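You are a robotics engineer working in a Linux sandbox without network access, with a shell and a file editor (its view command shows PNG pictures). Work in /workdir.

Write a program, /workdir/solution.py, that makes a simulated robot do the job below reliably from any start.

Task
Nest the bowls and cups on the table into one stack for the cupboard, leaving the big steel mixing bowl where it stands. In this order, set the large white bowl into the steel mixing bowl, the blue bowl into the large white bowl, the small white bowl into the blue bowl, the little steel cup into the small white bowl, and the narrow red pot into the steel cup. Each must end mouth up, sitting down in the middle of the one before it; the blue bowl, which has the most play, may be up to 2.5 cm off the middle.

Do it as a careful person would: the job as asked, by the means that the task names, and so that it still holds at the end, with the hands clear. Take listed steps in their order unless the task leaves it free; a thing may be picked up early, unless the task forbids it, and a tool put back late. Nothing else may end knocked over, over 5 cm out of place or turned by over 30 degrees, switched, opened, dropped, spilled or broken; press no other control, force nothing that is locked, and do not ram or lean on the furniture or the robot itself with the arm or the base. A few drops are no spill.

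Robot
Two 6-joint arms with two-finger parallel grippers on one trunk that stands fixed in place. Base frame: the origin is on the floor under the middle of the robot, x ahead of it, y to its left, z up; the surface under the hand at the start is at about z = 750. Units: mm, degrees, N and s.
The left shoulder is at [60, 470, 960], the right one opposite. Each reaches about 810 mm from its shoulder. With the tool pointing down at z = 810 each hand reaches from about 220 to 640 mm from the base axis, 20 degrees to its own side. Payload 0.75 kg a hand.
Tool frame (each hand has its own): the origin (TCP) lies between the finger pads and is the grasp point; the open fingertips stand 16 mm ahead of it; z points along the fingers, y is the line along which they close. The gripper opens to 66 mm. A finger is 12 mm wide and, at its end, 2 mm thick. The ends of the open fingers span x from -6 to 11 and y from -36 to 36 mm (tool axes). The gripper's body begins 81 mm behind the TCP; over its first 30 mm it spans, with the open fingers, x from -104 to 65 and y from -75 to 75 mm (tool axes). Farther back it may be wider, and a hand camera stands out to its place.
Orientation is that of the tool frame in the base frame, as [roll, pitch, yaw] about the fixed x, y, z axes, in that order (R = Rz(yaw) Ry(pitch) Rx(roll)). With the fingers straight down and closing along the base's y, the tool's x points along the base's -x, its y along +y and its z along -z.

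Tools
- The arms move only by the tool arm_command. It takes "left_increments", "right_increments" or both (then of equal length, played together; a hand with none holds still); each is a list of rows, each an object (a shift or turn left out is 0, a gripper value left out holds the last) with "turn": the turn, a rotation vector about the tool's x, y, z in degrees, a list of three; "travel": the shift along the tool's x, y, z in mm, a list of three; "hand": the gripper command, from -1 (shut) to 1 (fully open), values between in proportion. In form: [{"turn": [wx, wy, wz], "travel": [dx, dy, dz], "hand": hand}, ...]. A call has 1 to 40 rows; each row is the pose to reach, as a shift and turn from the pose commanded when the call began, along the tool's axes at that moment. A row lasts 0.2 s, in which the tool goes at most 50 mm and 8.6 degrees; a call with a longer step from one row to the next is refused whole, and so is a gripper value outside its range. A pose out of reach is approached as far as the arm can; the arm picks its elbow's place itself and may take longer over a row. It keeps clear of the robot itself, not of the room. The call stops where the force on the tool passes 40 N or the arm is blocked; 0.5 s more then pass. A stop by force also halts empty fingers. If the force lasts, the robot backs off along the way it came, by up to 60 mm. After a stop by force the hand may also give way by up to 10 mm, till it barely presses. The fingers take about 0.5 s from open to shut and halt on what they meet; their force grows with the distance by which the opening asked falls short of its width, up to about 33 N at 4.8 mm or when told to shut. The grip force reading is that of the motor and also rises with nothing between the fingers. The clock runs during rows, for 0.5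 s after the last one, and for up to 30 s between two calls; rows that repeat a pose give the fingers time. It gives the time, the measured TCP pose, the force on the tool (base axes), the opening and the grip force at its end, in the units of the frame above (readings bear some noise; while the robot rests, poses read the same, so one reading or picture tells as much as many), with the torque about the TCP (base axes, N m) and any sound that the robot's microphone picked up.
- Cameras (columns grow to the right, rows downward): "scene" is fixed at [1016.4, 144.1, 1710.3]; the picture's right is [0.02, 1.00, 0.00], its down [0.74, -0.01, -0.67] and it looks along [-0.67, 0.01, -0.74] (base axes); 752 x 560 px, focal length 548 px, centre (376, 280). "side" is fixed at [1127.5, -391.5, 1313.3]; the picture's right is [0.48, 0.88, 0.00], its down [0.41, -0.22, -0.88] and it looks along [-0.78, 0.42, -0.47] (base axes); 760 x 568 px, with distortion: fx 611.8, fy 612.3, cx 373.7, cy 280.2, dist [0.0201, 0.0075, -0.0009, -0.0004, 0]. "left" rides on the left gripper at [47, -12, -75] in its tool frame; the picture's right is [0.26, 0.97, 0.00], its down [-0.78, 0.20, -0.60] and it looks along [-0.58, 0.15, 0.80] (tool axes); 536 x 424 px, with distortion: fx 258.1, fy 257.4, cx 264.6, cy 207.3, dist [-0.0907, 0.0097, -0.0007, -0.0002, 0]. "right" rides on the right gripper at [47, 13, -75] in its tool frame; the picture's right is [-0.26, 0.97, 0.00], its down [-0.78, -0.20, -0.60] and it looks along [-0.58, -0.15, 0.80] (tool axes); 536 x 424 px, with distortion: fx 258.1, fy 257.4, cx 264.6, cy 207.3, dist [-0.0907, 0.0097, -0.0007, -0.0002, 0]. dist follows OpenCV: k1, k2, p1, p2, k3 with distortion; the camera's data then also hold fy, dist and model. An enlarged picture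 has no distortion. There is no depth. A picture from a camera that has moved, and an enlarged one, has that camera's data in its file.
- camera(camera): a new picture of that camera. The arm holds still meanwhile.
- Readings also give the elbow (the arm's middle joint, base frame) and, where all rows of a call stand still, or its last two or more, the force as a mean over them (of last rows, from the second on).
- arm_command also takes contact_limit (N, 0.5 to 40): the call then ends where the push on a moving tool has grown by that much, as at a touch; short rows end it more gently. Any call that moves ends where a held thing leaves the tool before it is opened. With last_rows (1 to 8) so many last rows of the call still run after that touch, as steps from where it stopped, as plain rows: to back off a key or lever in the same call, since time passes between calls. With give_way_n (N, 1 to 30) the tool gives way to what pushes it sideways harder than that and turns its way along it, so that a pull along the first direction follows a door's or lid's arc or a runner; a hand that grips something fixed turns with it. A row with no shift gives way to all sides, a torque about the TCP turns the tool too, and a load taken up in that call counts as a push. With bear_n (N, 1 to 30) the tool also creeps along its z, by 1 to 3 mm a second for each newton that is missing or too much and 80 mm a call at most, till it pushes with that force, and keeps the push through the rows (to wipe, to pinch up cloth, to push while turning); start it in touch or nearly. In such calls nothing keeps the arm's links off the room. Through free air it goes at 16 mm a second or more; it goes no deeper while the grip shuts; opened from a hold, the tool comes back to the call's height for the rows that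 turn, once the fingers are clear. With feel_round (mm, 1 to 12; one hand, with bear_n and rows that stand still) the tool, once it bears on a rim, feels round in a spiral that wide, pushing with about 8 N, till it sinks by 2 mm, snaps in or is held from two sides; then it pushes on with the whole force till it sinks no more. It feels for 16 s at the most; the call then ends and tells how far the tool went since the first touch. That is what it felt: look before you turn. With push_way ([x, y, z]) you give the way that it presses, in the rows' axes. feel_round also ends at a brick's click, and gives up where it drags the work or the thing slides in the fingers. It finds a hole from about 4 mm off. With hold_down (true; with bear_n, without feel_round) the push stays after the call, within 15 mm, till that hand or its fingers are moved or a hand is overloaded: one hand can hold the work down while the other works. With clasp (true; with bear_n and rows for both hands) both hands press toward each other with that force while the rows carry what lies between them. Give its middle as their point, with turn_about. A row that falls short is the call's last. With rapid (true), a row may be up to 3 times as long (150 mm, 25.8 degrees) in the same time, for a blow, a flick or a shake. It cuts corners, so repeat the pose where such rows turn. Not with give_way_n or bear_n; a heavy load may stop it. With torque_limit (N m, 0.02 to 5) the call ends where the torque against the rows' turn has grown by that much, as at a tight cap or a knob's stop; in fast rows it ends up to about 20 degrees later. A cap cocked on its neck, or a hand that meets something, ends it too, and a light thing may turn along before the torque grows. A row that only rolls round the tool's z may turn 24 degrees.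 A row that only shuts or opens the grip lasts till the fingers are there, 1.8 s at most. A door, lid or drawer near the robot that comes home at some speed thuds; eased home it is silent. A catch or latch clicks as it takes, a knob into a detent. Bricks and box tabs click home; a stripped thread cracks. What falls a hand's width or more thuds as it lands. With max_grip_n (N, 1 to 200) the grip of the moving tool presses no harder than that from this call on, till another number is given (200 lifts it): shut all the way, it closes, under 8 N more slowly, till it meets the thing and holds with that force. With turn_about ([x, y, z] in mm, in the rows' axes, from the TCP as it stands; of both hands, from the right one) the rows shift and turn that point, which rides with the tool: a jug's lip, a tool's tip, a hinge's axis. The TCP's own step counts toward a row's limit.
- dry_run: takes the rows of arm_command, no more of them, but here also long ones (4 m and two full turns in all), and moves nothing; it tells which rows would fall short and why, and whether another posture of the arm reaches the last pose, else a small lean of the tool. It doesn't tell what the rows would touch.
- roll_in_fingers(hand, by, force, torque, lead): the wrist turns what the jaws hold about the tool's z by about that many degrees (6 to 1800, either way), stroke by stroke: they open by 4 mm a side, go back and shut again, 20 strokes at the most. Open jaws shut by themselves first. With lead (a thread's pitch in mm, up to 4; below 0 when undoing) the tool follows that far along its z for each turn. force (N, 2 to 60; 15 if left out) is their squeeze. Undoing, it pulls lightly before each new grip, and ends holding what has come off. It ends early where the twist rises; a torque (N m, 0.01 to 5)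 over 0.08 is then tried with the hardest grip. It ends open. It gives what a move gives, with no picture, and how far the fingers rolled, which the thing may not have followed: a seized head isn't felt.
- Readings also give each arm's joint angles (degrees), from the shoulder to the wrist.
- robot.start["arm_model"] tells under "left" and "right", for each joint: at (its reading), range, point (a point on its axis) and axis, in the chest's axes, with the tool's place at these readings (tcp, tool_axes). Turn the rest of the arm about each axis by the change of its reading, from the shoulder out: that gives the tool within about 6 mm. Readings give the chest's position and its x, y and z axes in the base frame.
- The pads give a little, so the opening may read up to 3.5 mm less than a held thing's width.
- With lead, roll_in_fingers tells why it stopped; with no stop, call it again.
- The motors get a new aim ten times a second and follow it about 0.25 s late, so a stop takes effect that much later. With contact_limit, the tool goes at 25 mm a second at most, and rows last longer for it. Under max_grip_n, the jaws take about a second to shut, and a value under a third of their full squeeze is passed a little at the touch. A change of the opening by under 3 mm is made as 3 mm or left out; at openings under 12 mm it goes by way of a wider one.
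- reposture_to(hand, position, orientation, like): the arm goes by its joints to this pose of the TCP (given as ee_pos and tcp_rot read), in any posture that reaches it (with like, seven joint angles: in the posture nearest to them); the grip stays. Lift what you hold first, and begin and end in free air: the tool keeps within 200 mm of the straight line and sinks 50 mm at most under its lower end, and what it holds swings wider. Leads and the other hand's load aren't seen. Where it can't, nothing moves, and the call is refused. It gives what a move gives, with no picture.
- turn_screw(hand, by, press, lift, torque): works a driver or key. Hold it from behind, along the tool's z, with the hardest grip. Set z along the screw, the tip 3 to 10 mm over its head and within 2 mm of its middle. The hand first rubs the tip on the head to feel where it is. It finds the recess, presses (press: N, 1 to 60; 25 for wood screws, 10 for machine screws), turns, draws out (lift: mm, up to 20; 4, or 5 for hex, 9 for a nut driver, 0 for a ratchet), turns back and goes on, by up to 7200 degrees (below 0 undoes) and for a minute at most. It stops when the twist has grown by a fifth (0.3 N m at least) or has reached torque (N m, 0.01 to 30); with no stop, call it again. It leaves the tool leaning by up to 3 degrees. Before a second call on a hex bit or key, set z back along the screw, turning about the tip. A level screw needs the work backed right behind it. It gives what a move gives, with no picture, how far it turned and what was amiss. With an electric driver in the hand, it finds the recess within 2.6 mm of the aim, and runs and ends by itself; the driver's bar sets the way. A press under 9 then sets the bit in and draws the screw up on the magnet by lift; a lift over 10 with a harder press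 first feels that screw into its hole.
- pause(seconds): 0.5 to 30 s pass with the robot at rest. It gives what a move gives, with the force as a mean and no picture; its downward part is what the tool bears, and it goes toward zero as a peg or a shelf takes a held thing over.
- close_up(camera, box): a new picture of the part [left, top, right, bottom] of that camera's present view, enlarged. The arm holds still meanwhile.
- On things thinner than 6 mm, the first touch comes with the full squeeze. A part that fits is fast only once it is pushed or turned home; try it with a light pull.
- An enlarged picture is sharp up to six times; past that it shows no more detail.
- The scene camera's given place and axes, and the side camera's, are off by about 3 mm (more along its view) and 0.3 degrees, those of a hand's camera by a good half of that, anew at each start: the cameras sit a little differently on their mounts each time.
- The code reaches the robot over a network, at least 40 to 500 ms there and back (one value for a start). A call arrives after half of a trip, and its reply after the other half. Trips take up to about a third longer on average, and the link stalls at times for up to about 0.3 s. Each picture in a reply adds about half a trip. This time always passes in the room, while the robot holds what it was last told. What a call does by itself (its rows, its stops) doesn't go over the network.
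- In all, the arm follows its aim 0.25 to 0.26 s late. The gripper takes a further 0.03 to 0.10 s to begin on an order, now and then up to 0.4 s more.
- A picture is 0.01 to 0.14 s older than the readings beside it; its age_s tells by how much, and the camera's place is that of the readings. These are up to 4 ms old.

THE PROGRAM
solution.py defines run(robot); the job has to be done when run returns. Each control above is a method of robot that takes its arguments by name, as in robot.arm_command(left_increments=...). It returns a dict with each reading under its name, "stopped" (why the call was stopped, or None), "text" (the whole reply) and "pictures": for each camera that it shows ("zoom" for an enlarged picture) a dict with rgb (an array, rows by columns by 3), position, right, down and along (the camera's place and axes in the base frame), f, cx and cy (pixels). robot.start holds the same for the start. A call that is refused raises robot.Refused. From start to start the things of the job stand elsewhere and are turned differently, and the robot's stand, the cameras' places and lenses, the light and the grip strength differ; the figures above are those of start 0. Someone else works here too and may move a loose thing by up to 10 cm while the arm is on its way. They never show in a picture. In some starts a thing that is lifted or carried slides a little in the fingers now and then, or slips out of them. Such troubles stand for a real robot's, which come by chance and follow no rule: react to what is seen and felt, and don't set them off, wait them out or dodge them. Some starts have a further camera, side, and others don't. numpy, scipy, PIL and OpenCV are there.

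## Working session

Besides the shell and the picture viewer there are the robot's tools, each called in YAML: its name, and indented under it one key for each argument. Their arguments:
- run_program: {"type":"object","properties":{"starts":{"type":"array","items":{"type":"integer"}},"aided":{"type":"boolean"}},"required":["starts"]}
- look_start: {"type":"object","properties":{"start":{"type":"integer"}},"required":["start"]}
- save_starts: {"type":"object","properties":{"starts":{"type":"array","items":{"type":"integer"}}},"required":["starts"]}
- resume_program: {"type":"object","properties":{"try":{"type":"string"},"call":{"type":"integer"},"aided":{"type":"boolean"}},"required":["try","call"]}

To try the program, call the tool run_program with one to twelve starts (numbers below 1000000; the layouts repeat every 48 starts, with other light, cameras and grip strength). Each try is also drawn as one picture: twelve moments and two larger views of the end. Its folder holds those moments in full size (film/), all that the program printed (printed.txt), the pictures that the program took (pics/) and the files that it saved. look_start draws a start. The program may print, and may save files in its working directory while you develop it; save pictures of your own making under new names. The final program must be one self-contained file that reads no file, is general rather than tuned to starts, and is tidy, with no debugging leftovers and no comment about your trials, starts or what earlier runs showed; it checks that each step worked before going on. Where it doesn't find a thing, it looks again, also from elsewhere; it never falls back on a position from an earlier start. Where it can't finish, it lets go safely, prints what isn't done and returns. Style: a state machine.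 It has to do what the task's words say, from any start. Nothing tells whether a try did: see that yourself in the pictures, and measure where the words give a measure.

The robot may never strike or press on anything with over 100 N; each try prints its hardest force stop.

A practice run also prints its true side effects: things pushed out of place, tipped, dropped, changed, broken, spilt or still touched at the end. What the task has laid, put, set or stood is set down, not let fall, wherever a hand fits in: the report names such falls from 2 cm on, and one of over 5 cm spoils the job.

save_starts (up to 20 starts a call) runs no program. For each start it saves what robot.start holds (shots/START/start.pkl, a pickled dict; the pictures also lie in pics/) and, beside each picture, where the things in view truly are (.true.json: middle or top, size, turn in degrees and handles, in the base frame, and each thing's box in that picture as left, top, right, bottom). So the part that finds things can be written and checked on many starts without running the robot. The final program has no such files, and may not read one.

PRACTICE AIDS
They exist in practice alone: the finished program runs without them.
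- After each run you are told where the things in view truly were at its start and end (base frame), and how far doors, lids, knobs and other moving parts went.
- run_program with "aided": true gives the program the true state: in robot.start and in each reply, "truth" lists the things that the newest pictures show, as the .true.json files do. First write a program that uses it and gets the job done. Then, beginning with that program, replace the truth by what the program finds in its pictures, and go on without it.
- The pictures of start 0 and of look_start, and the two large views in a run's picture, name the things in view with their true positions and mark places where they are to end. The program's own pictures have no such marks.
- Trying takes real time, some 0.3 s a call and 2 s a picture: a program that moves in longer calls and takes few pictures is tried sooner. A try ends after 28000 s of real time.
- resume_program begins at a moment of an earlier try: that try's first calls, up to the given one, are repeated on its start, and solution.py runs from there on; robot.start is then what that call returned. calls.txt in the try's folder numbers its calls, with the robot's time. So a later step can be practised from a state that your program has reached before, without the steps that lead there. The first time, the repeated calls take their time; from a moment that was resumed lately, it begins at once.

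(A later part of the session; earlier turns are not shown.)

```bash
cd /workdir && cat src/e_job.py
```

```text
# -------------------------------------------------------------------- the job

WORK_MIDDLE, WORK_SPAN = (480.0, 0.0), (310, 520)
FIXED_CAMERA_DOUBT = np.diag([4, 4, 4, 0.35, 0.35, 0.35])
MOST_TROUBLES = 12   # with one vessel
MOST_FUMBLES = 3     # with one grip
MOST_RESEATS = 4
MOST_TILT = 7.0      # degrees, of a vessel that has just been set in


class Job:
    """The state machine. Each state is a method that returns the next state."""

    def __init__(self, robot):
        self.robot = robot
        self.arms = [Arm(robot, hand) for hand in HANDS]
        self.fixed_cameras = [name for name in ("scene", "side") if name in robot.start["pictures"]]
        self.scene = View(robot.start["pictures"]["scene"])
        self.seeming_rise = 0.0    # by so much the scene camera shows the large bowl too high
        self.rims = {}             # where each vessel that is not in a hand was last seen
        self.homes = {}            # where on the table each was taken from
        self.level = 1             # so many vessels make up the stack
        self.troubles, self.reseats = {vessel: 0 for vessel in STACK}, 0
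        self.arm, self.pinch, self.setting = self.arms[0], None, None
        self.fumbles = 0           # troubles since the fingers last shut
        self.setting_aside = False    # the vessel in hand goes on the table instead of into the stack

    def run(self):
        state = self.prepare
        while state:
            try:
                state = state()
            except (Trouble, self.robot.Refused) as trouble:
                print(f"{state.__name__}: {trouble}")
                self.troubles[self.vessel] += 1
                self.fumbles += 1
                state = self.give_up if self.troubles[self.vessel] > MOST_TROUBLES else self.recover

    @property
    def vessel(self):
        return STACK[min(self.level, len(STACK) - 1)]

    @property
    def known(self):
        return list(self.rims.values())

    @property
    def carried(self):
        return [arm.load for arm in self.arms if arm.held]

    @property
    def seat(self):
        return seat_in(self.rims[STACK[self.level - 1]], self.vessel)

    @property
    def arrived(self):
        """Whether the held vessel hangs over its seat."""
        return self.seat.cylindrical(self.arm.load.foot)[1] < 30

    # ---- seeing

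    def align(self, view, pivot, doubt):
        """Correct the view's camera by the rims in it, and follow vessels that have been moved.

        Gives the vessels seen and the covariance of the correction.
        """
        given = view.frame
        for again in (True, False):
            view.frame = given
            motion, covariance = fit_rims(view, self.known, self.carried, pivot, doubt)
            view.frame = np.linalg.inv(twist(motion, pivot)) @ given
            marks = {rim.vessel: support(view, rim, self.known + self.carried) for rim in self.known}
            seen = [vessel for vessel, (share, borne) in marks.items() if share > 0.1 and borne > 0.6]
            missing = [vessel for vessel, (share, borne) in marks.items() if share > 0.25 and borne <= 0.6]
            if sum(marks[vessel][0] for vessel in seen) < 0.15:
                view.frame, seen = given, []
            if not (again and self.follow(view, missing, seen)):
                break
        for vessel in seen:
            if marks[vessel][0] > 0.45 and vessel in STACK[self.level:]:
                self.rims[vessel] = refit(view, self.rims[vessel], self.known + self.carried, [1, 1, 0, 0, 0, 0])
        return seen, covariance

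    def follow(self, view, missing, seen):
        """Look round for vessels that are not where they were. Tells whether any was found."""
        stack, moved = STACK[:self.level], False
        if any(vessel in seen for vessel in stack):
            missing = [vessel for vessel in missing if vessel not in stack]
        for vessel in missing:
            if vessel in stack[1:]:
                continue
            found, merit = search(view, self.rims[vessel], self.known + self.carried, (135, 135))
            if merit > 0.65:
                offset = (found.centre - self.rims[vessel].centre) * [1, 1, 0]
                for member in stack if vessel in stack else [vessel]:
                    self.rims[member] = self.rims[member].moved(pose(np.eye(3), offset))
                moved = True
        return moved

    def room_view(self, picture):
        view = View(picture)
        for arm in self.arms:
            view.mask_limb(arm.limb, 130)
        return view

    def look_from_room(self, camera="scene"):
        view = self.room_view(self.robot.camera(camera=camera)["pictures"][camera])
        return view, self.align(view, view.eye, FIXED_CAMERA_DOUBT)[0]

    def look_closely(self, rims):
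        """An enlarged picture of these rims from the scene camera."""
        rings = self.scene.project(np.vstack([rim.centre + (rim.vessel.radius + 25) * rim.spokes(24) for rim in rims]))
        middle, half = (rings.max(0) + rings.min(0)) / 2, np.maximum(np.ptp(rings, axis=0) / 2, [72, 54])
        box = np.clip([middle - half, middle + half], 0, self.scene.size).astype(int)
        return self.room_view(self.robot.close_up(camera="scene", box=box.ravel().tolist())["pictures"]["zoom"])

    def measure_stack(self, vessels):
        """Fit these rims one by one in an enlarged picture. Gives it and the vessels that it bears out."""
        view, seen = self.look_closely([self.rims[MIXING_BOWL]] + self.carried), []
        for vessel in vessels:
            rim, tilt = self.rims[vessel], 0 if vessel is MIXING_BOWL else 5 if vessel.narrow else 1.5
            rim = refit_from_afar(view, rim, self.known + self.carried, rim.foot, 7, tilt)[0]
            if rim:
                self.rims[vessel] = rim
                seen.append(vessel)
        return view, seen

    def look(self, arm):
        """A picture from a hand: tells where the hand, what it holds and the vessels round it are."""
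        view, tool = arm.view(), arm.tool
        held_seen = arm.held and self.find_held(view, arm)
        before, sensitivity = arm.pose_doubt()
        seen, after = self.align(view, tool[:3, 3], np.linalg.cholesky(before))
        if seen:
            motion = motion_between(tool, view.frame @ np.linalg.inv(arm.camera_mount))
            arm.learn(motion, after, before, sensitivity)
        return view, seen + ([arm.held.vessel] if held_seen else [])

    def find_held(self, view, arm):
        """Fit the held vessel, which may have slid and drooped in the fingers. Tells whether enough of it shows."""
        tool, held = arm.tool, arm.held
        doubt = np.kron(np.eye(2), tool[:3, :3]) * [2, 1.5, 2.5, 3, 4, 5]
        down, hinge = unit(held.axis * [-1, 0, -1]), unit(np.cross(held.axis, held.centre))
        fits = []
        for scale, slide, droop in ((1, 0, 0), (1, 0, 11), (2.5, 0, 0), (2, 10, 5), (2, 20, 10), (2, 20, 22)):
            slid = held.moved(shifted(twist(np.r_[0, 0, 0, droop * hinge], FINGERTIPS - slide * down), slide * down))
            rim = refit(view, slid.moved(tool), [], scale * doubt, tool[:3, 3])
            fits.append((*support(view, rim, []), rim))
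            if fits[-1][1] > 0.85:
                break
        share, borne, rim = max(fits, key=lambda fit: fit[0] * (fit[1] - 0.6))
        if borne > 0.6:
            arm.held = rim.moved(np.linalg.inv(tool))
        return borne > 0.6 and share > 0.3

    def watch_load(self, over_stack=False):
        """See how the held vessel hangs; where the hand's camera shows too little, from the scene camera."""
        arm, seen = self.arm, self.look(self.arm)[1]
        if self.vessel in seen and (not over_stack or any(vessel in seen for vessel in STACK[:self.level])):
            return
        view, stack = self.measure_stack(STACK[:self.level]) if over_stack else (self.look_closely(self.carried), [])
        if over_stack and not stack and not any(vessel in seen for vessel in STACK[:self.level]):
            raise Trouble("the stack is not where it was")
        pinched = arm.tool[:3, 3]
        rim, rise = refit_from_afar(view, arm.load, self.known, pinched, 10, 3)
        if rim is None:
            if self.vessel in seen or support(view, arm.load, self.known)[0] < 0.35:
                return
            raise Trouble(f"the {self.vessel.name} does not hang as it should")
        if self.vessel is LARGE_BOWL:
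            rim = view.along_sight(rim, rise - self.seeming_rise)
        # A tilt is laid to the vessel's swinging in the fingers, a shift to the arm.
        tilt = Rotation.align_vectors([rim.axis], [arm.load.axis])[0].as_rotvec(degrees=True)
        arm.held = arm.load.moved(np.linalg.inv(arm.tool) @ twist(np.r_[0, 0, 0, tilt], pinched))
        arm.errors[9:12] += rim.centre - arm.load.centre

    def search_table(self, view):
        """Add the vessels that this view shows standing on the table."""
        for vessel in (*STACK[:4], RED_POT, STEEL_CUP):
            if vessel not in self.rims:
                anywhere = Rim(vessel, np.r_[WORK_MIDDLE, TABLE_Z + vessel.height], UP)
                found, merit = search(view, anywhere, self.known, WORK_SPAN)
                if merit > 0.6:
                    self.rims[vessel] = replace(found, centre=np.r_[found.centre[:2], anywhere.centre[2]])

    # ---- moving

    def raise_hand(self, arm):
        if arm.tool[2, 3] < TRAVEL_Z - 10:
            arm.move(arm.raised(arm.tool, (TRAVEL_Z - arm.tool[2, 3]) * UP), pace=20)

    def raise_load(self):
        arm = self.arm
        if arm.load.foot[2] < CARRY_Z - 14:
            arm.move(arm.raised(arm.tool, (CARRY_Z - arm.load.foot[2]) * UP), pace=14)

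    def park(self, arm):
        if np.abs(arm.joints - PARKED).max() > 6:
            self.raise_hand(arm)
            arm.go(PARKED, 40, OPENING)
        arm.get_in_step()

    def overlook(self, arm, joints):
        """Look down on the table from this posture, with the fingers out of the way, and park again."""
        self.raise_hand(arm)
        arm.go(joints, 40, gap=66)
        view, seen = self.look(arm)
        self.park(arm)
        return view, seen

    def over_seat(self, height):
        """The tool pose that has the held vessel this far over its seat."""
        arm, seat, setting = self.arm, self.seat, self.setting
        seated = carried_to(setting.tool, arm.held, seat, rock=setting.rock)
        return arm.raised(shifted(seated, setting.short * seat.axis), height * seat.axis)

    def let_go(self):
        """Open just enough to free the wall, and draw the fingers off it."""
        arm = self.arm
        arm.take_load(None)
        arm.set_gap(max(LOOSENED, arm.gap + 7))
        away = -(arm.tool[:3, :3] @ turn(1, -self.pinch.swing))[:, 2]
        arm.move(arm.raised(arm.tool, (self.pinch.bite + 15) * away), pace=5)

    def clear_hands(self):
        if self.arm.held or self.arm.gap < LOOSENED + 4:
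            self.let_go()
        for arm in self.arms:
            self.park(arm)

    def misfit(self):
        """The lowest vessel of the stack that does not sit upright in the middle of the one under it, or None."""
        for container, vessel in zip(STACK, STACK[1:self.level]):
            rim, on_top = self.rims[vessel], vessel is STACK[self.level - 1] and vessel is not RED_POT
            off = self.rims[container].cylindrical((rim.centre + rim.foot) / 2)[1]
            if off > vessel.play or rim.tilt > (1 if on_top else 1.5) * MOST_TILT:
                return vessel
        return None

    # ---- the states

    def prepare(self):
        """Let each hand find out where it truly is, and take both out of the scene camera's way."""
        self.search_table(self.scene)
        for arm in self.arms:
            self.overlook(arm, OVERLOOKS[0])
        return self.survey

    def survey(self):
        """Find every vessel, from the room's cameras or else from the hands."""
        for camera in self.fixed_cameras:
            if camera == "scene" or len(self.rims) < len(STACK):
                self.search_table(self.look_from_room(camera)[0])
        if self.vessel in self.homes and self.vessel not in self.rims:
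            self.rims[self.vessel] = self.seat
            if self.measure_stack([self.vessel])[1]:
                self.level += 1
                return self.inspect
            del self.rims[self.vessel]
        for joints in OVERLOOKS:
            for arm in self.arms:
                if len(self.rims) < len(STACK):
                    self.search_table(self.overlook(arm, joints)[0])
        for vessel in STACK[:self.level + 1]:
            if vessel not in self.rims:
                self.troubles[self.vessel] += MOST_TROUBLES // 2
                raise Trouble(f"the {vessel.name} is nowhere to be seen")
        return self.choose

    def choose(self):
        """Pick the hand and the pinch for the next vessel."""
        rim = self.rims[self.vessel]
        if self.vessel is LARGE_BOWL:
            self.seeming_rise = refit_from_afar(self.look_closely([rim]), rim, self.known, rim.centre, 7, 0.3)[1]
        self.pinch = plan_pinch(self.arms, rim, self.seat, self.known)
        if self.pinch is None:
            raise Trouble(f"no hand can bring the {self.vessel.name} to the stack")
        self.arm = self.pinch.arm
        return self.approach

    def approach(self):
        """Bring the open fingers astride the wall, looking again at each stage."""
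        arm, pinch, vessel = self.arm, self.pinch, self.vessel
        planned = self.rims[vessel].centre
        arm.move(pinch.lookout(self.rims[vessel]), pace=40, gap=OPENING)
        for clear in (16, None, None, None, None):
            if vessel not in self.look(arm)[1]:
                del self.rims[vessel]
            if vessel not in self.rims or np.linalg.norm(self.rims[vessel].centre - planned) > 20:
                raise Trouble(f"the {vessel.name} is not where it was")
            goal = pinch.tool(self.rims[vessel], clear)
            miss = motion_between(arm.tool, goal)
            if np.linalg.norm(miss[:3]) < 3 and abs(miss[2]) < 1.8:
                break
            arm.move(goal, pace=12 if clear is None else 20, within=1.8 if clear is None else 4)
        if distance_between(arm.tool, goal) > 4:
            raise Trouble(f"the fingers do not get astride the wall of the {vessel.name}")
        return self.grip

    def grip(self):
        """Shut the fingers; the opening that is left tells that the wall is between them."""
        arm, rim = self.arm, self.rims.pop(self.vessel)
        if self.rims[MIXING_BOWL].cylindrical(rim.centre)[1] > MIXING_BOWL.radius:
            self.homes[self.vessel] = rim
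        self.fumbles = 0
        arm.take_load(rim.moved(np.linalg.inv(arm.tool)))
        arm.set_gap(0)
        self.look(arm)
        return self.lift

    def lift(self):
        """Raise the vessel to carrying height and see how it hangs."""
        self.raise_load()
        self.watch_load()
        if self.vessel.height - self.arm.held.cylindrical(FINGERTIPS)[0] < min(self.pinch.bite / 2, 9):
            self.setting_aside = True
            raise Trouble(f"the {self.vessel.name} has slid in the fingers")
        return self.set_aside if self.setting_aside else self.carry

    def carry(self):
        """Bring the vessel over the stack, in a way that leaves the hand room to set it in."""
        arm, inside = self.arm, self.arrived and self.fumbles > 0
        self.setting = plan_setting(arm, self.seat, self.known, 16 if inside else 176)
        if self.setting is None:
            self.setting_aside = True
            raise Trouble(f"the {self.vessel.name} cannot be set in as it is held")
        if not inside:
            self.raise_load()
            arm.move(self.over_seat(CARRY_Z - self.seat.foot[2]), pace=25)
        return self.lower

    def lower(self):
        """Go down the container's axis by stages, centring at each."""
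        arm = self.arm
        self.look_from_room()
        self.look(arm)
        for height, pace, within in ((entry_height(self.vessel), 15, 3), (6, 6, self.vessel.aim)):
            for _ in range(3 if arm.load.foot[2] - self.seat.foot[2] > height - 20 else 0):
                if distance_between(self.over_seat(0), self.setting.tool) > 10:
                    raise Trouble("the stack or the load has shifted")
                arm.move(self.over_seat(height), pace, within)
                self.watch_load(over_stack=True)
                if arm.miss(self.over_seat(height)) < 1.5 * within:
                    break
        return self.release

    def release(self):
        """Set the vessel down, and let go once it is seen to have got there."""
        arm = self.arm
        arm.move(self.over_seat(-2.5), pace=4)
        self.look(arm)
        if arm.load.foot[2] > arm.held.moved(self.over_seat(0)).foot[2] + 8:
            raise Trouble(f"the {self.vessel.name} does not go down on its seat")
        self.rims[self.vessel] = self.seat
        self.level += 1
        self.let_go()
        return self.inspect

    def set_aside(self):
        """Bring the held vessel over a free place that a vessel has been taken from."""
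        arm, vessel = self.arm, self.vessel
        places = [Rim(vessel, rim.foot + vessel.height * UP, UP) for rim in [self.homes[vessel], *self.homes.values()]
                  if rim.vessel.radius >= vessel.radius and all(
                      other.cylindrical(rim.centre)[1] > other.vessel.radius + vessel.radius for other in self.known)]
        if arm.load.tilt > 35 or self.homes[vessel].cylindrical(arm.load.centre)[1] > 30:
            settings = (plan_setting(arm, place, self.known) for place in places)
            tool = next((setting.tool for setting in settings if setting), self.pinch.tool(self.homes[vessel]))
            self.raise_load()
            arm.move(arm.raised(tool, (CARRY_Z - TABLE_Z) * UP), pace=25)
        return self.set_down

    def set_down(self):
        """Lower the held vessel onto what is under it, and let go."""
        arm, floor = self.arm, self.seat.foot[2] if self.arrived else TABLE_Z
        for height, pace in ((25, 12), (-3, 4)):
            self.look(arm)
            arm.move(shifted(arm.tool, min(floor + height - arm.load.foot[2], 0) * UP), pace)
        self.let_go()
        return self.inspect

    def inspect(self):
        """With the hands clear, measure the stack. A vessel that does not sit right is taken up again."""
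        for arm in self.arms:
            self.park(arm)
        self.look_from_room()
        top, self.setting_aside = STACK[self.level - 1], False
        if top not in self.measure_stack(STACK[:self.level])[1] and top is not MIXING_BOWL:
            if top not in self.overlook(self.arm, OVERLOOKS[1])[1]:
                del self.rims[top]
                self.level -= 1
                raise Trouble(f"the {top.name} is not in the stack")
        misfit = self.misfit()
        if misfit and self.reseats < MOST_RESEATS:
            seat = seat_in(self.rims[STACK[self.level - 2]], top)
            if plan_pinch(self.arms, self.rims[top], seat, self.known):
                print(f"the {misfit.name} does not sit right; taking the {top.name} up again")
                self.level, self.reseats, self.setting_aside = self.level - 1, self.reseats + 1, misfit is not top
        if self.level == len(STACK):
            return self.report
        return self.choose if self.vessel in self.rims else self.survey

    def recover(self):
        """Go on with what is still in the fingers; else clear the hands and look at everything anew."""
        arm = self.arm
        arm.read(self.robot.pause(seconds=1))
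        if arm.held and arm.pinching:
            if self.fumbles <= MOST_FUMBLES and not self.setting_aside:
                return self.carry if self.arrived else self.lift
            stuck = self.arrived and arm.burden(arm.tool, arm.load) > MOST_BURDEN
            return self.set_down if stuck else self.set_aside
        self.clear_hands()
        return self.inspect if MIXING_BOWL in self.rims else self.survey

    def give_up(self):
        """Set down what is held and take the hands clear."""
        steps = [self.clear_hands] * 3
        if self.arm.held and self.arm.pinching:
            steps = ([] if self.arrived else [self.set_aside]) + [self.set_down] + steps
        for step in steps:
            try:
                step()
            except (Trouble, self.robot.Refused) as trouble:
                print(f"{step.__name__}: {trouble}")
        return self.report

    def report(self):
        left, misfit = STACK[self.level:], self.misfit()
        if left:
            print("Not done: not in the stack: " + ", ".join(vessel.name for vessel in left))
        if misfit:
            print(f"Not done: the {misfit.name} does not sit upright in the middle of the vessel under it")
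        if not left and not misfit:
            print("Done: all five are nested in the steel mixing bowl")


def run(robot):
    Job(robot).run()
```

```bash
cd /workdir && cat src/b_vision.py; cat debug.py
```

```text
# --------------------------------------------------------------------- vision

# Sections of a finger, and of what bears it, in the tool frame: z, least x, most x, thickness.
FINGER = ((16, -5, 7, 2), (-10, -12, 13, 15), (-30, -19, 19, 22), (-42, -22, 24, 32), (-58, -28, 27, 30))
FINGERTIPS = np.array([0.0, 0.0, FINGER[0][0]])
CARRIAGE = (-72, -28, 24, 45)
CUP_FLOOR = (71.0, 32.0)    # depth under the rim, and radius


def ramp(value, low, high):
    return np.clip((value - low) / (high - low), 0, 1)


def camera_pose(picture):
    axes = np.column_stack([picture["right"], picture["down"], picture["along"]])
    return pose(Rotation.from_matrix(axes).as_matrix(), picture["position"])


class View:
    """A picture with its camera, and the colour and edge maps made from it."""

    def __init__(self, picture):
        self.frame = camera_pose(picture)
        self.focal = np.array([picture["f"], picture.get("fy", picture["f"])])
        self.middle = np.array([picture["cx"], picture["cy"]]) - 0.5
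        self.dist = picture.get("dist", np.zeros(5))
        self.rgb = cv2.GaussianBlur(np.asarray(picture["rgb"], np.float32), (0, 0), 0.7)
        self.size = np.array(self.rgb.shape[1::-1])
        self.clear = np.pad(np.ones(self.size[::-1] - 6, np.uint8), 3)
        red, green, blue = cv2.split(self.rgb)
        least, most = self.rgb.min(2), self.rgb.max(2)
        grey = ramp((most - least) / (most + 10), 0.42, 0.25)
        # How well a pixel matches a colour, and a shade in which a rim of that colour stands out.
        self.match = {
            "steel": grey,
            "white": grey * ramp(least, 70, 120),
            "blue": ramp((blue - red) / (most + 10), 0.02, 0.2),
            "red": ramp((red - green) / (most + 10), 0.25, 0.45)
            * ramp((green - blue) / (most - least + 5), 0.32, 0.2),
        }
        self.shade = {"steel": least, "white": least, "blue": blue - 0.8 * red,
                      "red": red - 1.6 * green + 0.6 * blue, "light": self.rgb.mean(2)}
        self._slopes = {}

    @property
    def eye(self):
        return self.frame[:3, 3]

    def project(self, points):
        local = (points - self.eye) @ self.frame[:3, :3]
        depth = np.maximum(local[..., 2], 0.5 * np.hypot(local[..., 0], local[..., 1]) + 1e-6)
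        x, y = local[..., 0] / depth, local[..., 1] / depth
        k1, k2, p1, p2, k3 = self.dist
        r2 = x * x + y * y
        gain = 1 + r2 * (k1 + r2 * (k2 + r2 * k3)) + 2 * (p1 * y + p2 * x)
        return np.stack([x * gain + p2 * r2, y * gain + p1 * r2], -1) * self.focal + self.middle

    def along_sight(self, rim, rise):
        """The rim that lies this much higher and shows at the same place."""
        sight = rim.centre - self.eye
        return replace(rim, centre=rim.centre + sight * rise / sight[2])

    def mask_fingers(self, tool, gap):
        for side in (1, -1):
            sections = [self.project(apply(tool, [(x, side * (gap / 2 + y), z)
                                                  for x in (least, most) for y in (0, thickness)]))
                        for z, least, most, thickness in (*FINGER, CARRIAGE)]
            for pair in zip(sections, sections[1:]):
                hull = cv2.convexHull(np.vstack(pair).astype(np.int32))
                cv2.fillConvexPoly(self.clear, hull, 0)
                cv2.polylines(self.clear, [hull], True, 0, 16)

    def mask_limb(self, points, width):
        thickness = width * self.focal[0] / np.linalg.norm(points - self.eye, axis=1).min()
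        cv2.polylines(self.clear, [self.project(points).astype(np.int32)], False, 0, int(thickness))

    def at(self, image, pixels):
        index = np.clip(np.rint(pixels).astype(int), 0, self.size - 1)
        return image[index[..., 1], index[..., 0]]

    def sees(self, points, obstacles):
        seen = self.at(self.clear, self.project(points)) > 0
        for rim in obstacles:
            seen &= ~rim.hides(self.eye, points)
        return seen

    def slope(self, shade, spread=0):
        """Gradient of a shade; with a spread, levelled to about unit size and smeared."""
        if (shade, spread) not in self._slopes:
            slope = np.dstack([cv2.Sobel(self.shade[shade], -1, *way, scale=1 / 8) for way in ((1, 0), (0, 1))])
            if spread:
                slope /= np.linalg.norm(slope, axis=2, keepdims=True) + 6
                slope = cv2.GaussianBlur(slope, (0, 0), spread) * np.float32(np.hypot(1, 0.7 * spread))
            self._slopes[shade, spread] = slope
        return self._slopes[shade, spread]


@dataclass
class Contour:
    """Visible points of one edge of a rim, with normals that point off the rim's top."""
    shade: str
    colour: str
    worth: float
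    points: np.ndarray
    pixels: np.ndarray
    normals: np.ndarray
    share: float


def contours(view, rim, obstacles, count=96):
    """The outer and the inner edge of a rim and, in the steel cup, the edge of its bright floor."""
    vessel, spokes = rim.vessel, rim.spokes(count)
    others = [other for other in obstacles if other.vessel is not vessel]
    circles = [(0, vessel.radius, 1, vessel.colour, 1.0),
               (0, vessel.radius - vessel.lip, -1, "light", 1.0 if vessel.narrow else 0.3)]
    if vessel is STEEL_CUP:
        circles.append((*CUP_FLOOR, 1, "light", 0.9))
    edges = []
    for depth, radius, way, shade, worth in circles:
        points = rim.centre - depth * rim.axis + radius * spokes
        pixels = view.project(points)
        along = view.project(points + np.cross(rim.axis, spokes)) - pixels
        normals = unit(along[:, ::-1] * [1, -1])
        across = ((view.project(points + spokes) - pixels) * normals).sum(1, keepdims=True)
        normals *= way * np.sign(across)
        if depth:
            sight = view.eye - points
            at_mouth = points + sight * depth / (sight @ rim.axis)[:, None]
            seen = view.sees(points, others) & (rim.cylindrical(at_mouth)[1] < vessel.radius - 5)
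        else:
            seen = view.sees(points, others) & view.sees(points + 1.5 * way * spokes, others)
            # Blur pushes the two edges of a rim apart where it is thinner than three pixels.
            pixels = pixels + normals * 0.25 * np.maximum(3 - vessel.lip * np.abs(across), 0)
        edges.append(Contour(shade, vessel.colour, worth, points[seen], pixels[seen], normals[seen], seen.mean()))
    return edges


def edge_candidates(view, edge, reach, keep=4):
    """Offsets along the normals, and weights, of the likeliest edges near a contour."""
    steps = np.arange(-reach - 1, reach + 2)
    probes = (edge.pixels[:, None] + steps[:, None] * edge.normals[:, None]).astype(np.float32)
    slope = cv2.remap(view.slope(edge.shade), probes, None, cv2.INTER_LINEAR)
    fall = -(slope * edge.normals[:, None]).sum(2)
    square = ramp(fall / (np.linalg.norm(slope, axis=2) + 1e-3), 0.8, 0.96)
    colour = np.maximum(*(view.at(view.match[edge.colour], probes - back * edge.normals[:, None]) for back in (1, 3)))
    strength = np.maximum(fall - 1, 0)
    weight = strength / (strength + 5) * square * (0.25 + 0.75 * colour) * view.at(view.clear, probes)
    before, here, after = fall[:, :-2], fall[:, 1:-1], fall[:, 2:]
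    weight = weight[:, 1:-1] * ((here >= before) & (here > after))
    offset = steps[1:-1] + np.clip(0.5 * (after - before) / np.maximum(2 * here - before - after, 1e-3), -1, 1)
    best = np.argsort(-weight, axis=1)[:, :keep]
    return np.take_along_axis(offset, best, 1), np.take_along_axis(weight, best, 1)


def pixel_flow(view, points, pivot):
    """How the points' pixels move with a small [shift, turn] about the pivot."""
    nudges = [np.broadcast_to(axis, points.shape) for axis in np.eye(3)]
    nudges += [np.radians(np.cross(axis, points - pivot)) for axis in np.eye(3)]
    return np.moveaxis(view.project(points + 0.1 * np.array(nudges)) - view.project(points), 0, -1) * 10


def support(view, rim, obstacles):
    """The share of a rim that is in view, and how well the picture's edges bear it out."""
    edges = [edge for edge in contours(view, rim, obstacles) if edge.worth == 1 and len(edge.points) > 3]
    scores = [0.0]
    for edge in edges:
        offset, weight = edge_candidates(view, edge, 4)
        slack = 1.2 + 0.4 * view.focal[0] / np.linalg.norm(edge.points - view.eye, axis=1, keepdims=True)
        scores.append(float(np.mean((ramp(weight, 0.05, 0.35) * (np.abs(offset) < slack)).max(1))))
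    return (edges[0].share if edges else 0.0), max(scores)


def best_guesses(view, edges, flows, spread, keep=40):
    """Of many random motions (in standard deviations), those that lay the contours on edges."""
    random = np.random.default_rng(0)
    guesses = random.normal(size=(2500, flows[0].shape[2])) * random.uniform(0.2, 1.4, (2500, 1))
    score = -0.25 * (guesses ** 2).sum(1)
    for edge, flow in zip(edges, flows):
        if edge.worth == 1:
            pixels = edge.pixels[::2] + np.moveaxis(flow[::2] @ guesses.T, 2, 0)
            fall = -(view.at(view.slope(edge.shade, spread), pixels) * edge.normals[::2]).sum(2)
            score += (np.clip(fall, 0, 0.8) * view.at(view.clear, pixels)).sum(1)
    return np.vstack([np.zeros(guesses.shape[1]), guesses[np.argsort(-score)[:keep]]])


def fit_rims(view, rims, obstacles, pivot, doubt):
    """The [shift, turn] about the pivot that lays the rims on the picture's edges, and its covariance.

    The columns of doubt are the motions by which they may be off, one standard deviation each.
    """
    estimate, stiffness = np.zeros(doubt.shape[1]), np.eye(doubt.shape[1])
    for stage, widths in enumerate(((5, 4, 3, 2.5, 2, 1.5, 1.5), (2.5, 2, 1.5, 1.2), (1.2, 1.0, 1.0))):
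        motion = twist(doubt @ estimate, pivot)
        placed = [rim.moved(motion) for rim in rims]
        edges = [edge for rim in placed for edge in contours(view, rim, placed + obstacles) if len(edge.points) > 3]
        if not edges:
            break
        flows = [pixel_flow(view, edge.points, apply(motion, pivot)) @ doubt for edge in edges]
        jacobian = np.vstack([np.einsum("ni,nip->np", edge.normals, flow) for edge, flow in zip(edges, flows)])
        trials, reach = estimate[None], 6
        if stage == 0:
            reach = int(np.clip(3 * np.median(np.linalg.norm(jacobian, axis=1)), 6, 45))
            trials = best_guesses(view, edges, flows, 4 if reach > 15 else 2)
        found = [edge_candidates(view, edge, reach, keep=6) for edge in edges]
        offset = np.vstack([pair[0] for pair in found])
        weight = np.vstack([pair[1] for pair in found])
        worth = np.concatenate([np.full(len(edge.points), edge.worth) for edge in edges])
        for width in np.minimum(widths, reach / 3):
            miss = offset - ((trials - estimate) @ jacobian.T)[..., None]
            pull = weight * np.exp(-0.5 * (miss / width) ** 2)
            total = pull.sum(2)
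            trust = 0.5 * worth * total / (total + 0.25) / width ** 2
            weighted = trust[:, None] * jacobian.T
            push = weighted @ ((pull * miss).sum(2) / (total + 1e-9))[..., None] - trials[..., None]
            normal = weighted @ jacobian + np.eye(len(estimate))
            trials = trials + np.linalg.solve(normal, push)[..., 0]
        best = np.argmax(np.log1p(pull.max(2) / 0.25) @ worth - (trials ** 2).sum(1))
        estimate, stiffness = trials[best], normal[best]
    return doubt @ estimate, doubt @ np.linalg.solve(stiffness, doubt.T)


def refit(view, rim, obstacles, doubt, pivot=None):
    """One rim, fitted by itself; doubt is a matrix as for fit_rims, or its diagonal."""
    doubt = np.diag(doubt) if np.ndim(doubt) == 1 else doubt
    others = [other for other in obstacles if other.vessel is not rim.vessel]
    pivot = rim.centre if pivot is None else pivot
    return rim.moved(twist(fit_rims(view, [rim], others, pivot, doubt)[0], pivot))


def refit_from_afar(view, rim, obstacles, pivot, spread, tilt):
    """One rim (None if the picture doesn't bear it out), and by how much its size makes it seem higher.

    A far camera tells little of depth, so the pivot keeps its height.
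    """
    others = [other for other in obstacles if other.vessel is not rim.vessel]
    rise, best = 0.0, 0.0
    for _ in range(2):
        motion = fit_rims(view, [rim], others, pivot, np.diag([spread, spread, 5, tilt, tilt, 0]))[0]
        found = rim.moved(twist(motion, pivot))
        share, borne = support(view, found, others)
        if share > 0.25 and borne > max(0.6, best + 0.04):
            rim, pivot, rise, best = found, pivot + motion[:3], rise + motion[2], borne
        else:
            tilt *= 3
    return (view.along_sight(rim, -rise) if best else None), rise


def filling(view, rim, centres, obstacles):
    """For the rim put at each of the centres, how much of its mouth shows its colour."""
    disc = np.vstack([share * rim.vessel.radius * rim.spokes(count) for share, count in ((0.4, 5), (0.8, 11))])
    points = centres[..., None, :] + disc
    seen = view.sees(points, obstacles)
    match = view.at(view.match[rim.vessel.colour], view.project(points))
    return (match * seen).sum(-1) / np.maximum(seen.sum(-1), 5)


def search(view, rim, obstacles, span):
    """Look for an upright vessel within span (x, y) of a rim. Gives the best place and its merit."""
    vessel = rim.vessel
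    others = [other for other in obstacles if other.vessel is not vessel]
    step = max(3.0, vessel.radius / 14)
    xs, ys = np.meshgrid(*(np.arange(-reach, reach + 1, step) for reach in span))
    centres = rim.centre + np.column_stack([xs.ravel(), ys.ravel(), np.zeros(xs.size)])
    for other in others:
        if abs(other.foot[2] - rim.foot[2]) < 3:
            room = 0.75 * (other.vessel.radius + vessel.radius)
            centres = centres[np.linalg.norm((centres - other.centre)[:, :2], axis=1) > room]
    centres = centres[filling(view, rim, centres, []) > 0.35]
    spokes = rim.spokes(24)
    points = centres[:, None] + vessel.radius * spokes
    seen = view.sees(points, others)
    pixels = view.project(points)
    normals = unit(view.project(points + spokes) - pixels)
    spread = int(np.clip(0.6 * step * view.focal[0] / np.linalg.norm(rim.centre - view.eye), 1, 4))
    fall = -(view.at(view.slope(vessel.colour, spread), pixels) * normals).sum(2)
    if vessel is STEEL_CUP:
        inner = view.project(points - vessel.lip * spokes) - normals
        fall = np.maximum(fall, (view.at(view.slope("light", spread), inner) * normals).sum(2))
    score = (np.clip(fall, 0, 0.6) * seen).sum(1) / (seen.sum(1) + 6)
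    best, merit = None, 0.0
    for _ in range(5):
        if not np.any(score > 0.1):
            break
        centre = centres[np.argmax(score)]
        score[np.linalg.norm(centres - centre, axis=1) < 0.4 * vessel.radius] = 0
        found = refit(view, replace(rim, centre=centre), others, [step, step, 1, 0, 0, 0])
        share, borne = support(view, found, others)
        value = borne * ramp(share, 0.1, 0.5) * ramp(filling(view, found, found.centre, others), 0.2, 0.7)
        if value > merit:
            best, merit = found, float(value)
    return best, merit



# ======================= development only =======================
import pickle as _pk, time as _time
np.set_printoptions(precision=1, suppress=True, linewidth=250)
_N = dict(zip(STACK, ['steel mixing bowl', 'serving bowl', 'fruit bowl', 'cereal bowl', 'dosing cup', 'spoon pot']))
_F = dict(zip(STACK, ['mixing bowl', 'serving bowl', 'fruit bowl', 'bowl', 'grinder cup', None]))
_out = open('dbg.txt', 'w'); _print = print
def _say(*a):
    import re
    _print(re.sub(r'\[ ', '[', re.sub(r' +', ' ', ' '.join(str(x) for x in a))), file=_out, flush=True)
def print(*a):
    _print(str(a[0])[:110]); _say('!!', *a)
class _Log:
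    def __init__(s, robot):
        s.r = robot; s.start = robot.start; s.Refused = robot.Refused; s.f = open('log.pkl', 'wb'); s.tag = ''; s.n = 0; s.clock = 0; s.T = {}; s.fresh = {}
        s.dump('start', {}, robot.start)
    def dump(s, n, k, o):
        s.fresh = {(t['name'], 'centre' in t): t for t in o.get('truth', [])}; s.T.update(s.fresh); s.clock = o.get('clock', s.clock)
        if 'left_contact_force' in o: s.F = {h: round(np.linalg.norm(o[h + '_contact_force'])) for h in HANDS}
        o = dict(o); o['pictures'] = {c: dict(p, rgb=cv2.imencode('.jpg', p['rgb'], [cv2.IMWRITE_JPEG_QUALITY, 97, cv2.IMWRITE_JPEG_SAMPLING_FACTOR, cv2.IMWRITE_JPEG_SAMPLING_FACTOR_444])[1]) for c, p in o['pictures'].items()}
        _pk.dump((n, s.tag, k, o), s.f); s.f.flush()
        extra = [l for l in o['text'].split('\n') if not l.startswith(('clock', 'left_', 'right_', 'chest', 'taken', 'stops so far')) and 'joints allow' not in l and 'of its own' not in l]
        if extra: _say('   TEXT', s.n, n, extra)
    def __getattr__(s, n):
        def call(**k):
            o = getattr(s.r, n)(**k); s.n += 1; s.dump(n, k, o); return o
        return call
def _cmp(log, rim, T=None):
    T = T or log.fresh
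    t = T.get((_N[rim.vessel], True))
    mid = rim.centre - rim.axis * rim.vessel.height / 2
    txt = f'mid {mid} ax {np.degrees(rim.axis[:2])}'
    if t:
        txt += f" err {mid - t['centre']} T.tilt {t['tilt']}"
        f = T.get((_F[rim.vessel], False))
        if f and t['tilt']: txt += f" {np.degrees(unit(np.array(t['centre']) - f['top'])[:2]).round()}"
    return txt
def _draw(view, rims, name):
    im = np.ascontiguousarray(view.rgb[:, :, ::-1].clip(0, 255).astype(np.uint8))
    for r in rims:
        for e in contours(view, r, rims)[:1]:
            for u in e.pixels: cv2.circle(im, (int(u[0] * 16), int(u[1] * 16)), 14, (0, 255, 0), -1, cv2.LINE_AA, 4)
    cv2.imwrite(name, im)
def _patch():
    look = Job.look
    def look2(s, arm, *a, **k):
        before = arm.errors.copy(); t = _time.process_time()
        _pk.dump(('state', s.robot.tag, dict(hand=arm.hand, level=s.level, rims=[(STACK.index(r.vessel), r.centre, r.axis) for r in s.known], held=arm.held and (STACK.index(arm.held.vessel), arm.held.centre, arm.held.axis), errors=before, cov=arm.covariance.copy(), gap=arm.gap, looked=arm.looked_from), {'pictures': {}}), s.robot.f)
        view, seen = look(s, arm, *a, **k)
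        rims = s.known + ([arm.held.moved(arm.tool)] if arm.held else [])
        su = ' '.join(f'{STACK.index(r.vessel)}:{a:.1f}/{b:.2f}' for r in rims for a, b in [support(view, r, rims)] if a > 0.05)
        _say(f' {s.robot.n} look', arm.hand[0], 'corr', motion_between(arm.true_pose(arm.joints, before), arm.tool), su, f'{_time.process_time() - t:.1f}s')
        if arm.held: _say('      held', arm.held.centre, np.degrees(arm.held.axis[:2]), 'gap', arm.gap, _cmp(s.robot, rims[-1]))
        _draw(view, rims, f'v{s.robot.n:03d}_{s.robot.tag}.jpg')
        return view, seen
    Job.look = look2
    lc = Job.look_closely
    def lc2(s, *a, **k):
        s.closeup = lc(s, *a, **k); return s.closeup
    Job.look_closely = lc2
    watch = Job.watch_load
    def watch2(s, *a, **k):
        n = s.robot.n
        try: watch(s, *a, **k)
        finally:
            if s.robot.n > n + 1 and hasattr(s, 'closeup'):
                rims = s.known + s.carried; _draw(s.closeup, rims, f'v{s.robot.n:03d}_afar.jpg')
                _say(f' {s.robot.n} afar', '%.1f/%.2f' % support(s.closeup, s.arm.load, rims), _cmp(s.robot, s.arm.load))
    Job.watch_load = watch2
    go = Arm.go
    def go2(s, goal, *a, **k):
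        try:
            go(s, goal, *a, **k)
        finally: _say(f' {s.robot.n} go', s.hand[0], s.tool[:3, 3].round(), s.joints.round(), 'miss', motion_between(s.as_read(goal), s.as_read(s.joints)), 'F', s.robot.F[s.hand])
    Arm.go = go2
    import functools
    def wrap(name):
        f = getattr(Job, name)
        @functools.wraps(f)
        def g(s):
            s.robot.tag = name; _say(f'== {name} {s.vessel.name} call {s.robot.n} t={s.robot.clock}')
            r = f(s)
            if name == 'choose' and s.pinch: _say('   pinch', s.arm.hand, s.pinch.swing, s.pinch.bite, s.pinch.outward)
            if name == 'carry': _say('   setting', round(s.setting.cost), s.setting.rock, s.setting.short)
            if name == 'inspect':
                v = s.closeup; rims = [s.rims[x] for x in STACK if x in s.rims and np.hypot(*(s.rims[x].centre - s.rims[STACK[0]].centre)[:2]) < 120]
                _draw(v, rims, f'v{s.robot.n:03d}_inspect.jpg')
                for x in rims:
                    t = s.robot.T.get((_N[x.vessel], True))
                    _say('   STACK', x.vessel.name[:9], '%.1f/%.2f' % support(v, x, rims), _cmp(s.robot, x, s.robot.T), t and t['centre'])
            return r
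        setattr(Job, name, g)
    names = list(Job.__dict__); names = names[names.index('prepare'):names.index('give_up') + 1]
    for name in names: wrap(name)
_patch()
def run(robot):
    Job(_Log(robot)).run()
```

```bash
cd /workdir && cat exp8.py; ls runs | tail -12; cat runs/028_start23/printed.txt | head -40; tail -30 runs/028_start23/calls.txt
```

```text
def lay(job, vessel, rng):
    """dev harness: lay a narrow vessel on its side"""
    level, job.level = job.level, STACK.index(vessel)
    rim = job.rims[vessel]
    for _ in range(14):
        h = rng.uniform(-180, 180); ax = unit(turn(2, h)[:, 0] + np.tan(np.radians(vessel.lean)) * UP)
        mid = np.r_[rim.centre[:2] + rng.uniform(-1, 1, 2) * 25 + [25, 0], 750 + vessel.radius - 1]
        seat = Rim(vessel, mid + ax * vessel.height / 2, ax)
        job.pinch = plan_pinch(job.arms, rim, seat, job.known)
        if job.pinch: break
    _say('LAY', vessel.name, mid, h, job.pinch.swing); _print('LAY', vessel.name, mid.round(), round(h), job.pinch.swing)
    arm = job.arm = job.pinch.arm
    job.approach(); job.grip(); job.lift()
    tool = plan_setting(arm, seat, job.known).tool
    arm.move(arm.raised(tool, 170 * UP), 25); job.look(arm)
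    arm.move(shifted(tool, 20 * UP), 15); job.look(arm)
    arm.move(shifted(tool, -1 * UP), 4); job.look(arm)
    job.let_go(); job.park(arm); job.level = level
    return seat

def run(robot):
    Job.arrived = False
    job = Job(_Log(robot)); job.prepare(); job.survey()
    rng = np.random.default_rng(int(abs(robot.start['left_ee_pos'][0]) * 10))
    lying = []
    for vessel in (STEEL_CUP, RED_POT):
        try: lying.append(lay(job, vessel, rng))
        except (Trouble, AttributeError) as e: print(e); job.level = STACK.index(vessel); job.give_up(); job.level = 1
    _pk.dump([(STACK.index(r.vessel), r.centre, r.axis) for r in lying], open('lying.pkl', 'wb'))
    job.robot.tag = 'over'
    for c in job.fixed_cameras: job.look_from_room(c)
    for arm in job.arms:
        for joints in OVERLOOKS:
            arm.go(joints, 40, gap=66); job.look(arm)
        job.park(arm)
    for rim in lying:
        for tag, r in (('mouth', rim), ('foot', Rim(rim.vessel, np.r_[rim.foot[:2], rim.centre[2]], rim.axis * [-1, -1, 1]))):
            pinch = plan_pinch(job.arms, r, job.homes[rim.vessel], job.known)
            if pinch:
                job.robot.tag = f'{tag}{STACK.index(rim.vessel)}'
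                try: pinch.arm.move(pinch.lookout(r), 40, gap=OPENING); job.look(pinch.arm)
                except Trouble as e: print(e)
                job.park(pinch.arm)
026_start22
026_start23
026_start24
026_start25
027_start12
027_start22
027_start25
027_start28
028_start12
028_start13
028_start23
028_start28
LAY steel cup [ 309. -180.  788.] -124 -42
out of the right arm's reach
set_aside: out of the right arm's reach
set_down: out of the right arm's reach
clear_hands: out of the right arm's reach
clear_hands: out of the right arm's reach
clear_hands: out of the right arm's reach
LAY red pot [ 300. -329.  781.] 79 36
51 101.1 s arm_command
52 103.6 s arm_command
53 111.8 s arm_command
54 112.6 s reposture_to
55 112.7 s camera
56 113.2 s camera
57 117.7 s arm_command
58 117.8 s camera
59 121.4 s arm_command
60 121.5 s camera
61 127.6 s arm_command
62 127.7 s camera
63 133.7 s arm_command
64 133.8 s camera
65 138.2 s arm_command
66 142.4 s arm_command
67 142.5 s camera
68 146.3 s arm_command
69 146.4 s camera
70 152.5 s arm_command
71 152.6 s camera
72 158.7 s arm_command
73 158.8 s camera
74 163.0 s arm_command
75 171.8 s arm_command
76 171.9 s camera
77 180.4 s arm_command
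78 184.9 s arm_command
79 185.0 s camera
80 189.4 s arm_command
```

```bash
cd /workdir && grep -n -B12 -A14 "out of the right" runs/028_start23/dbg.txt | cut -c1-420 | head -60; echo ------; grep -B8 -A4 "out of the left" runs/028_start28/dbg.txt | cut -c1-420 | head -30
```

```text
20-== lift steel cup call 17 t=37.3
21- 18 go r [268. -221. 973.] [34. 16. 96. 29. 102. -148.] miss [0.3 -0.2 1.7 -0. -0.4 -0.4] F 11
22- 19 look r corr [0. 0. 0. 0. 0. 0.] 4:0.4/0.84 0.4s
23- held [3.4 -37.2 -5.6] [-39. 1.5] gap 4.2 mid [275.1 -181.1 939.3] ax [-1.1 -4.4] err [2.1 1.9 -1.7] T.tilt 3 [2. -3.]
24- 20 go r [305. -218. 993.] [74. -9. 146. -98. 59. -120.] miss [-0.3 0.7 -0.2 -0. 0.3 -0. ] F 14
25- 21 look r corr [0. 0. 0. 0. 0. 0.] 2:0.4/0.00 4:0.4/0.63 0.4s
26- held [3.4 -37.2 -5.6] [-39. 1.5] gap 4.2 mid [308.3 -179.1 958.3] ax [-31.7 -47.6] err [2.3 -0.1 -1.7] T.tilt 87 [-34. -46.]
27- 22 go r [304. -217. 842.] [74. 28. 148. -116. 73. -79.] miss [-0.5 2.4 -0.8 0.2 0.4 0.3] F 10
28- 23 look r corr [-0. 0.5 0.1 0.1 0.8 0.2] 2:0.6/1.00 4:0.4/0.69 0.5s
29- held [3.8 -37.4 -4.8] [-40.2 1.6] gap 4.2 mid [306.5 -175.4 808.2] ax [-30. -48.7] err [2.5 2.6 -0.8] T.tilt 87 [-34. -46.]
30- TEXT 24 arm_command ["right hand out of reach, approached as far as the arm can: row 5 (row 5: the arm would meet the robot's body; short by 6.0 mm and 0.0 degrees)"]
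31- 24 go r [304. -216. 833.] [74. 31. 147. -116. 75. -78.] miss [-0.9 3.5 10.7 0.2 0.9 0.7] F 12
32:!! out of the right arm's reach
33-== give_up steel cup call 24 t=54.7
34-== set_aside steel cup call 24 t=54.7
35- TEXT 25 arm_command ["right hand out of reach, approached as far as the arm can: row 1 (row 1: the arm would meet the robot's body; short by 5.0 mm and 1.0 degrees)"]
36- 25 go r [304. -216. 833.] [74. 31. 147. -116. 75. -78.] miss [1.2 -0.3 -102. -0.3 -1.3 -0. ] F 10
37:!! set_aside: out of the right arm's reach
38-== set_down steel cup call 25 t=55.6
39- 26 look r corr [-0.2 0.2 0.5 -0.1 0.1 0. ] 2:0.6/0.98 4:0.4/0.63 0.3s
40- held [5.2 -37.9 -3.3] [-42.5 1.2] gap 4.2 mid [305.5 -171.6 799.8] ax [-27.2 -50.4] err [1.5 5.4 -0.2] T.tilt 87 [-33. -47.]
41- TEXT 27 arm_command ["right hand out of reach, approached as far as the arm can: row 1 (row 1: the arm would meet the robot's body; short by 6.0 mm and 1.0 degrees)"]
42- 27 go r [304. -215. 834.] [74. 31. 147. -116. 75. -78.] miss [-0.2 -0.2 23. 0.1 0.1 -0. ] F 11
43:!! set_down: out of the right arm's reach
44- TEXT 29 arm_command ["right hand out of reach, approached as far as the arm can: row 1 (row 1: the arm would meet the robot's body; short by 8.0 mm and 1.0 degrees)"]
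45- 29 go r [305. -215. 834.] [74. 31. 147. -116. 75. -78.] miss [17. 24.4 -1.8 0.1 0.3 -0.1] F 10
46:!! clear_hands: out of the right arm's reach
47- TEXT 31 arm_command ["right hand out of reach, approached as far as the arm can: row 1 (row 1: the arm would meet the robot's body; short by 9.0 mm and 2.0 degrees)"]
48- 31 go r [305. -215. 834.] [74. 31. 147. -116. 75. -78.] miss [17. 24.4 -1.8 0.1 0.3 -0.1] F 8
49:!! clear_hands: out of the right arm's reach
50- TEXT 32 arm_command ["right hand out of reach, approached as far as the arm can: row 1 (row 1: the arm would meet the robot's body; short by 4.0 mm and 1.0 degrees)"]
51- 32 go r [305. -215. 834.] [74. 31. 147. -116. 75. -78.] miss [1.2 -0.4 -106.3 -0.3 -1.3 -0. ] F 9
52:!! clear_hands: out of the right arm's reach
53-LAY red pot [300.3 -329.4 780.8] 78.74197796497828 36
54-== approach red pot call 32 t=61.9
55- 34 go r [258. -297. 941.] [43. 11. 107. -2. 99. -4.] miss [-0.5 -0.8 -4.2 -1. 0. -0.2] F 13
56- 35 look r corr [2.2 3.4 -2.8 0.2 0. -0. ] 5:0.6/1.00 0.3s
57- 36 go r [259. -296. 861.] [43. 18. 113. -2. 85. -4.] miss [0.5 -0.3 -3. -0.1 0. 0.2] F 7
58- 37 look r corr [-0. 0.2 1.3 -0.2 0. -0. ] 5:0.6/0.91 0.3s
59- 38 go r [259. -297. 830.] [43. 23. 114. -2. 80. -4.] miss [-0.7 -0.6 -1.6 -0.2 0.3 0.3] F 7
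60- 39 look r corr [-0.3 0.4 0.1 -0.1 -0.2 0. ] 5:0.6/0.82 0.3s
61-== grip red pot call 39 t=76.9
62- 41 look r corr [0. 0. 0. 0. 0. 0.] 5:0.5/0.97 0.2s
63- held [6.9 -29. 0.5] [33.7 -1.1] gap 6.6 mid [277.4 -321.3 792.4] ax [-0.2 0.6] err [2.4 0.7 -0.6] T.tilt 0
64-== lift red pot call 41 t=78.6
65- 42 go r [257. -297. 980.] [43. 7. 104. -2. 106. -5.] miss [-1.6 0.6 -3.4 -0.3 0. -0.3] F 12
66- 43 look r corr [0. 0. 0. 0. 0. 0.] 5:0.5/0.96 0.1s
------
 20 go l [301. -21. 994.] [82. 28. 91. -84. 65. -170.] miss [-0.3 -0.3 0.4 -0.1 0.3 0.1] F 18
 21 look l corr [-2.1 0.3 -2.4 0.8 0.7 0. ] 0:0.3/0.91 3:0.2/1.00 4:0.5/0.95 0.2s
 held [4.6 34.8 4.7] [33.8 2.1] gap 5.3 mid [328. -1.3 954.7] ax [-53.2 -20.7] err [-2. 3.7 2.7] T.tilt 86 [-55. -17.]
 22 go l [301. -20. 845.] [82. 46. 93. -95. 65. -147.] miss [0. 0.6 1.1 -0.1 0.1 0.2] F 15
 23 look l corr [0. 0. 0. 0. 0. 0.] 0:0.4/0.08 4:0.5/0.79 0.5s
 held [2.5 38.2 12.2] [32.7 -3.2] gap 5.3 mid [337.7 0.7 798.6] ax [-52.5 -21.1] err [5.7 4.7 -6.4] T.tilt 86 [-55. -15.]
 TEXT 24 arm_command ["left hand out of reach, approached as far as the arm can: row 6 (row 6: the arm would meet the robot's body; short by 6.0 mm and 0.0 degrees)"]
 24 go l [302. -21. 832.] [82. 48. 92. -96. 65. -146.] miss [0.6 -0.3 8.6 -0.3 0.1 0.3] F 16
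!! out of the left arm's reach
== give_up steel cup call 24 t=58.8
== set_aside steel cup call 24 t=58.8
 25 go l [302. -21. 944.] [82. 33. 93. -89. 65. -162.] miss [-0.2 -0.4 -10. 1. -0.2 -0.1] F 11
 26 go l [328. 6. 985.] [64. 17. 89. -19. 43. -156.] miss [-0.5 -1.8 -3.4 0.5 -0.5 -0.1] F 8
```

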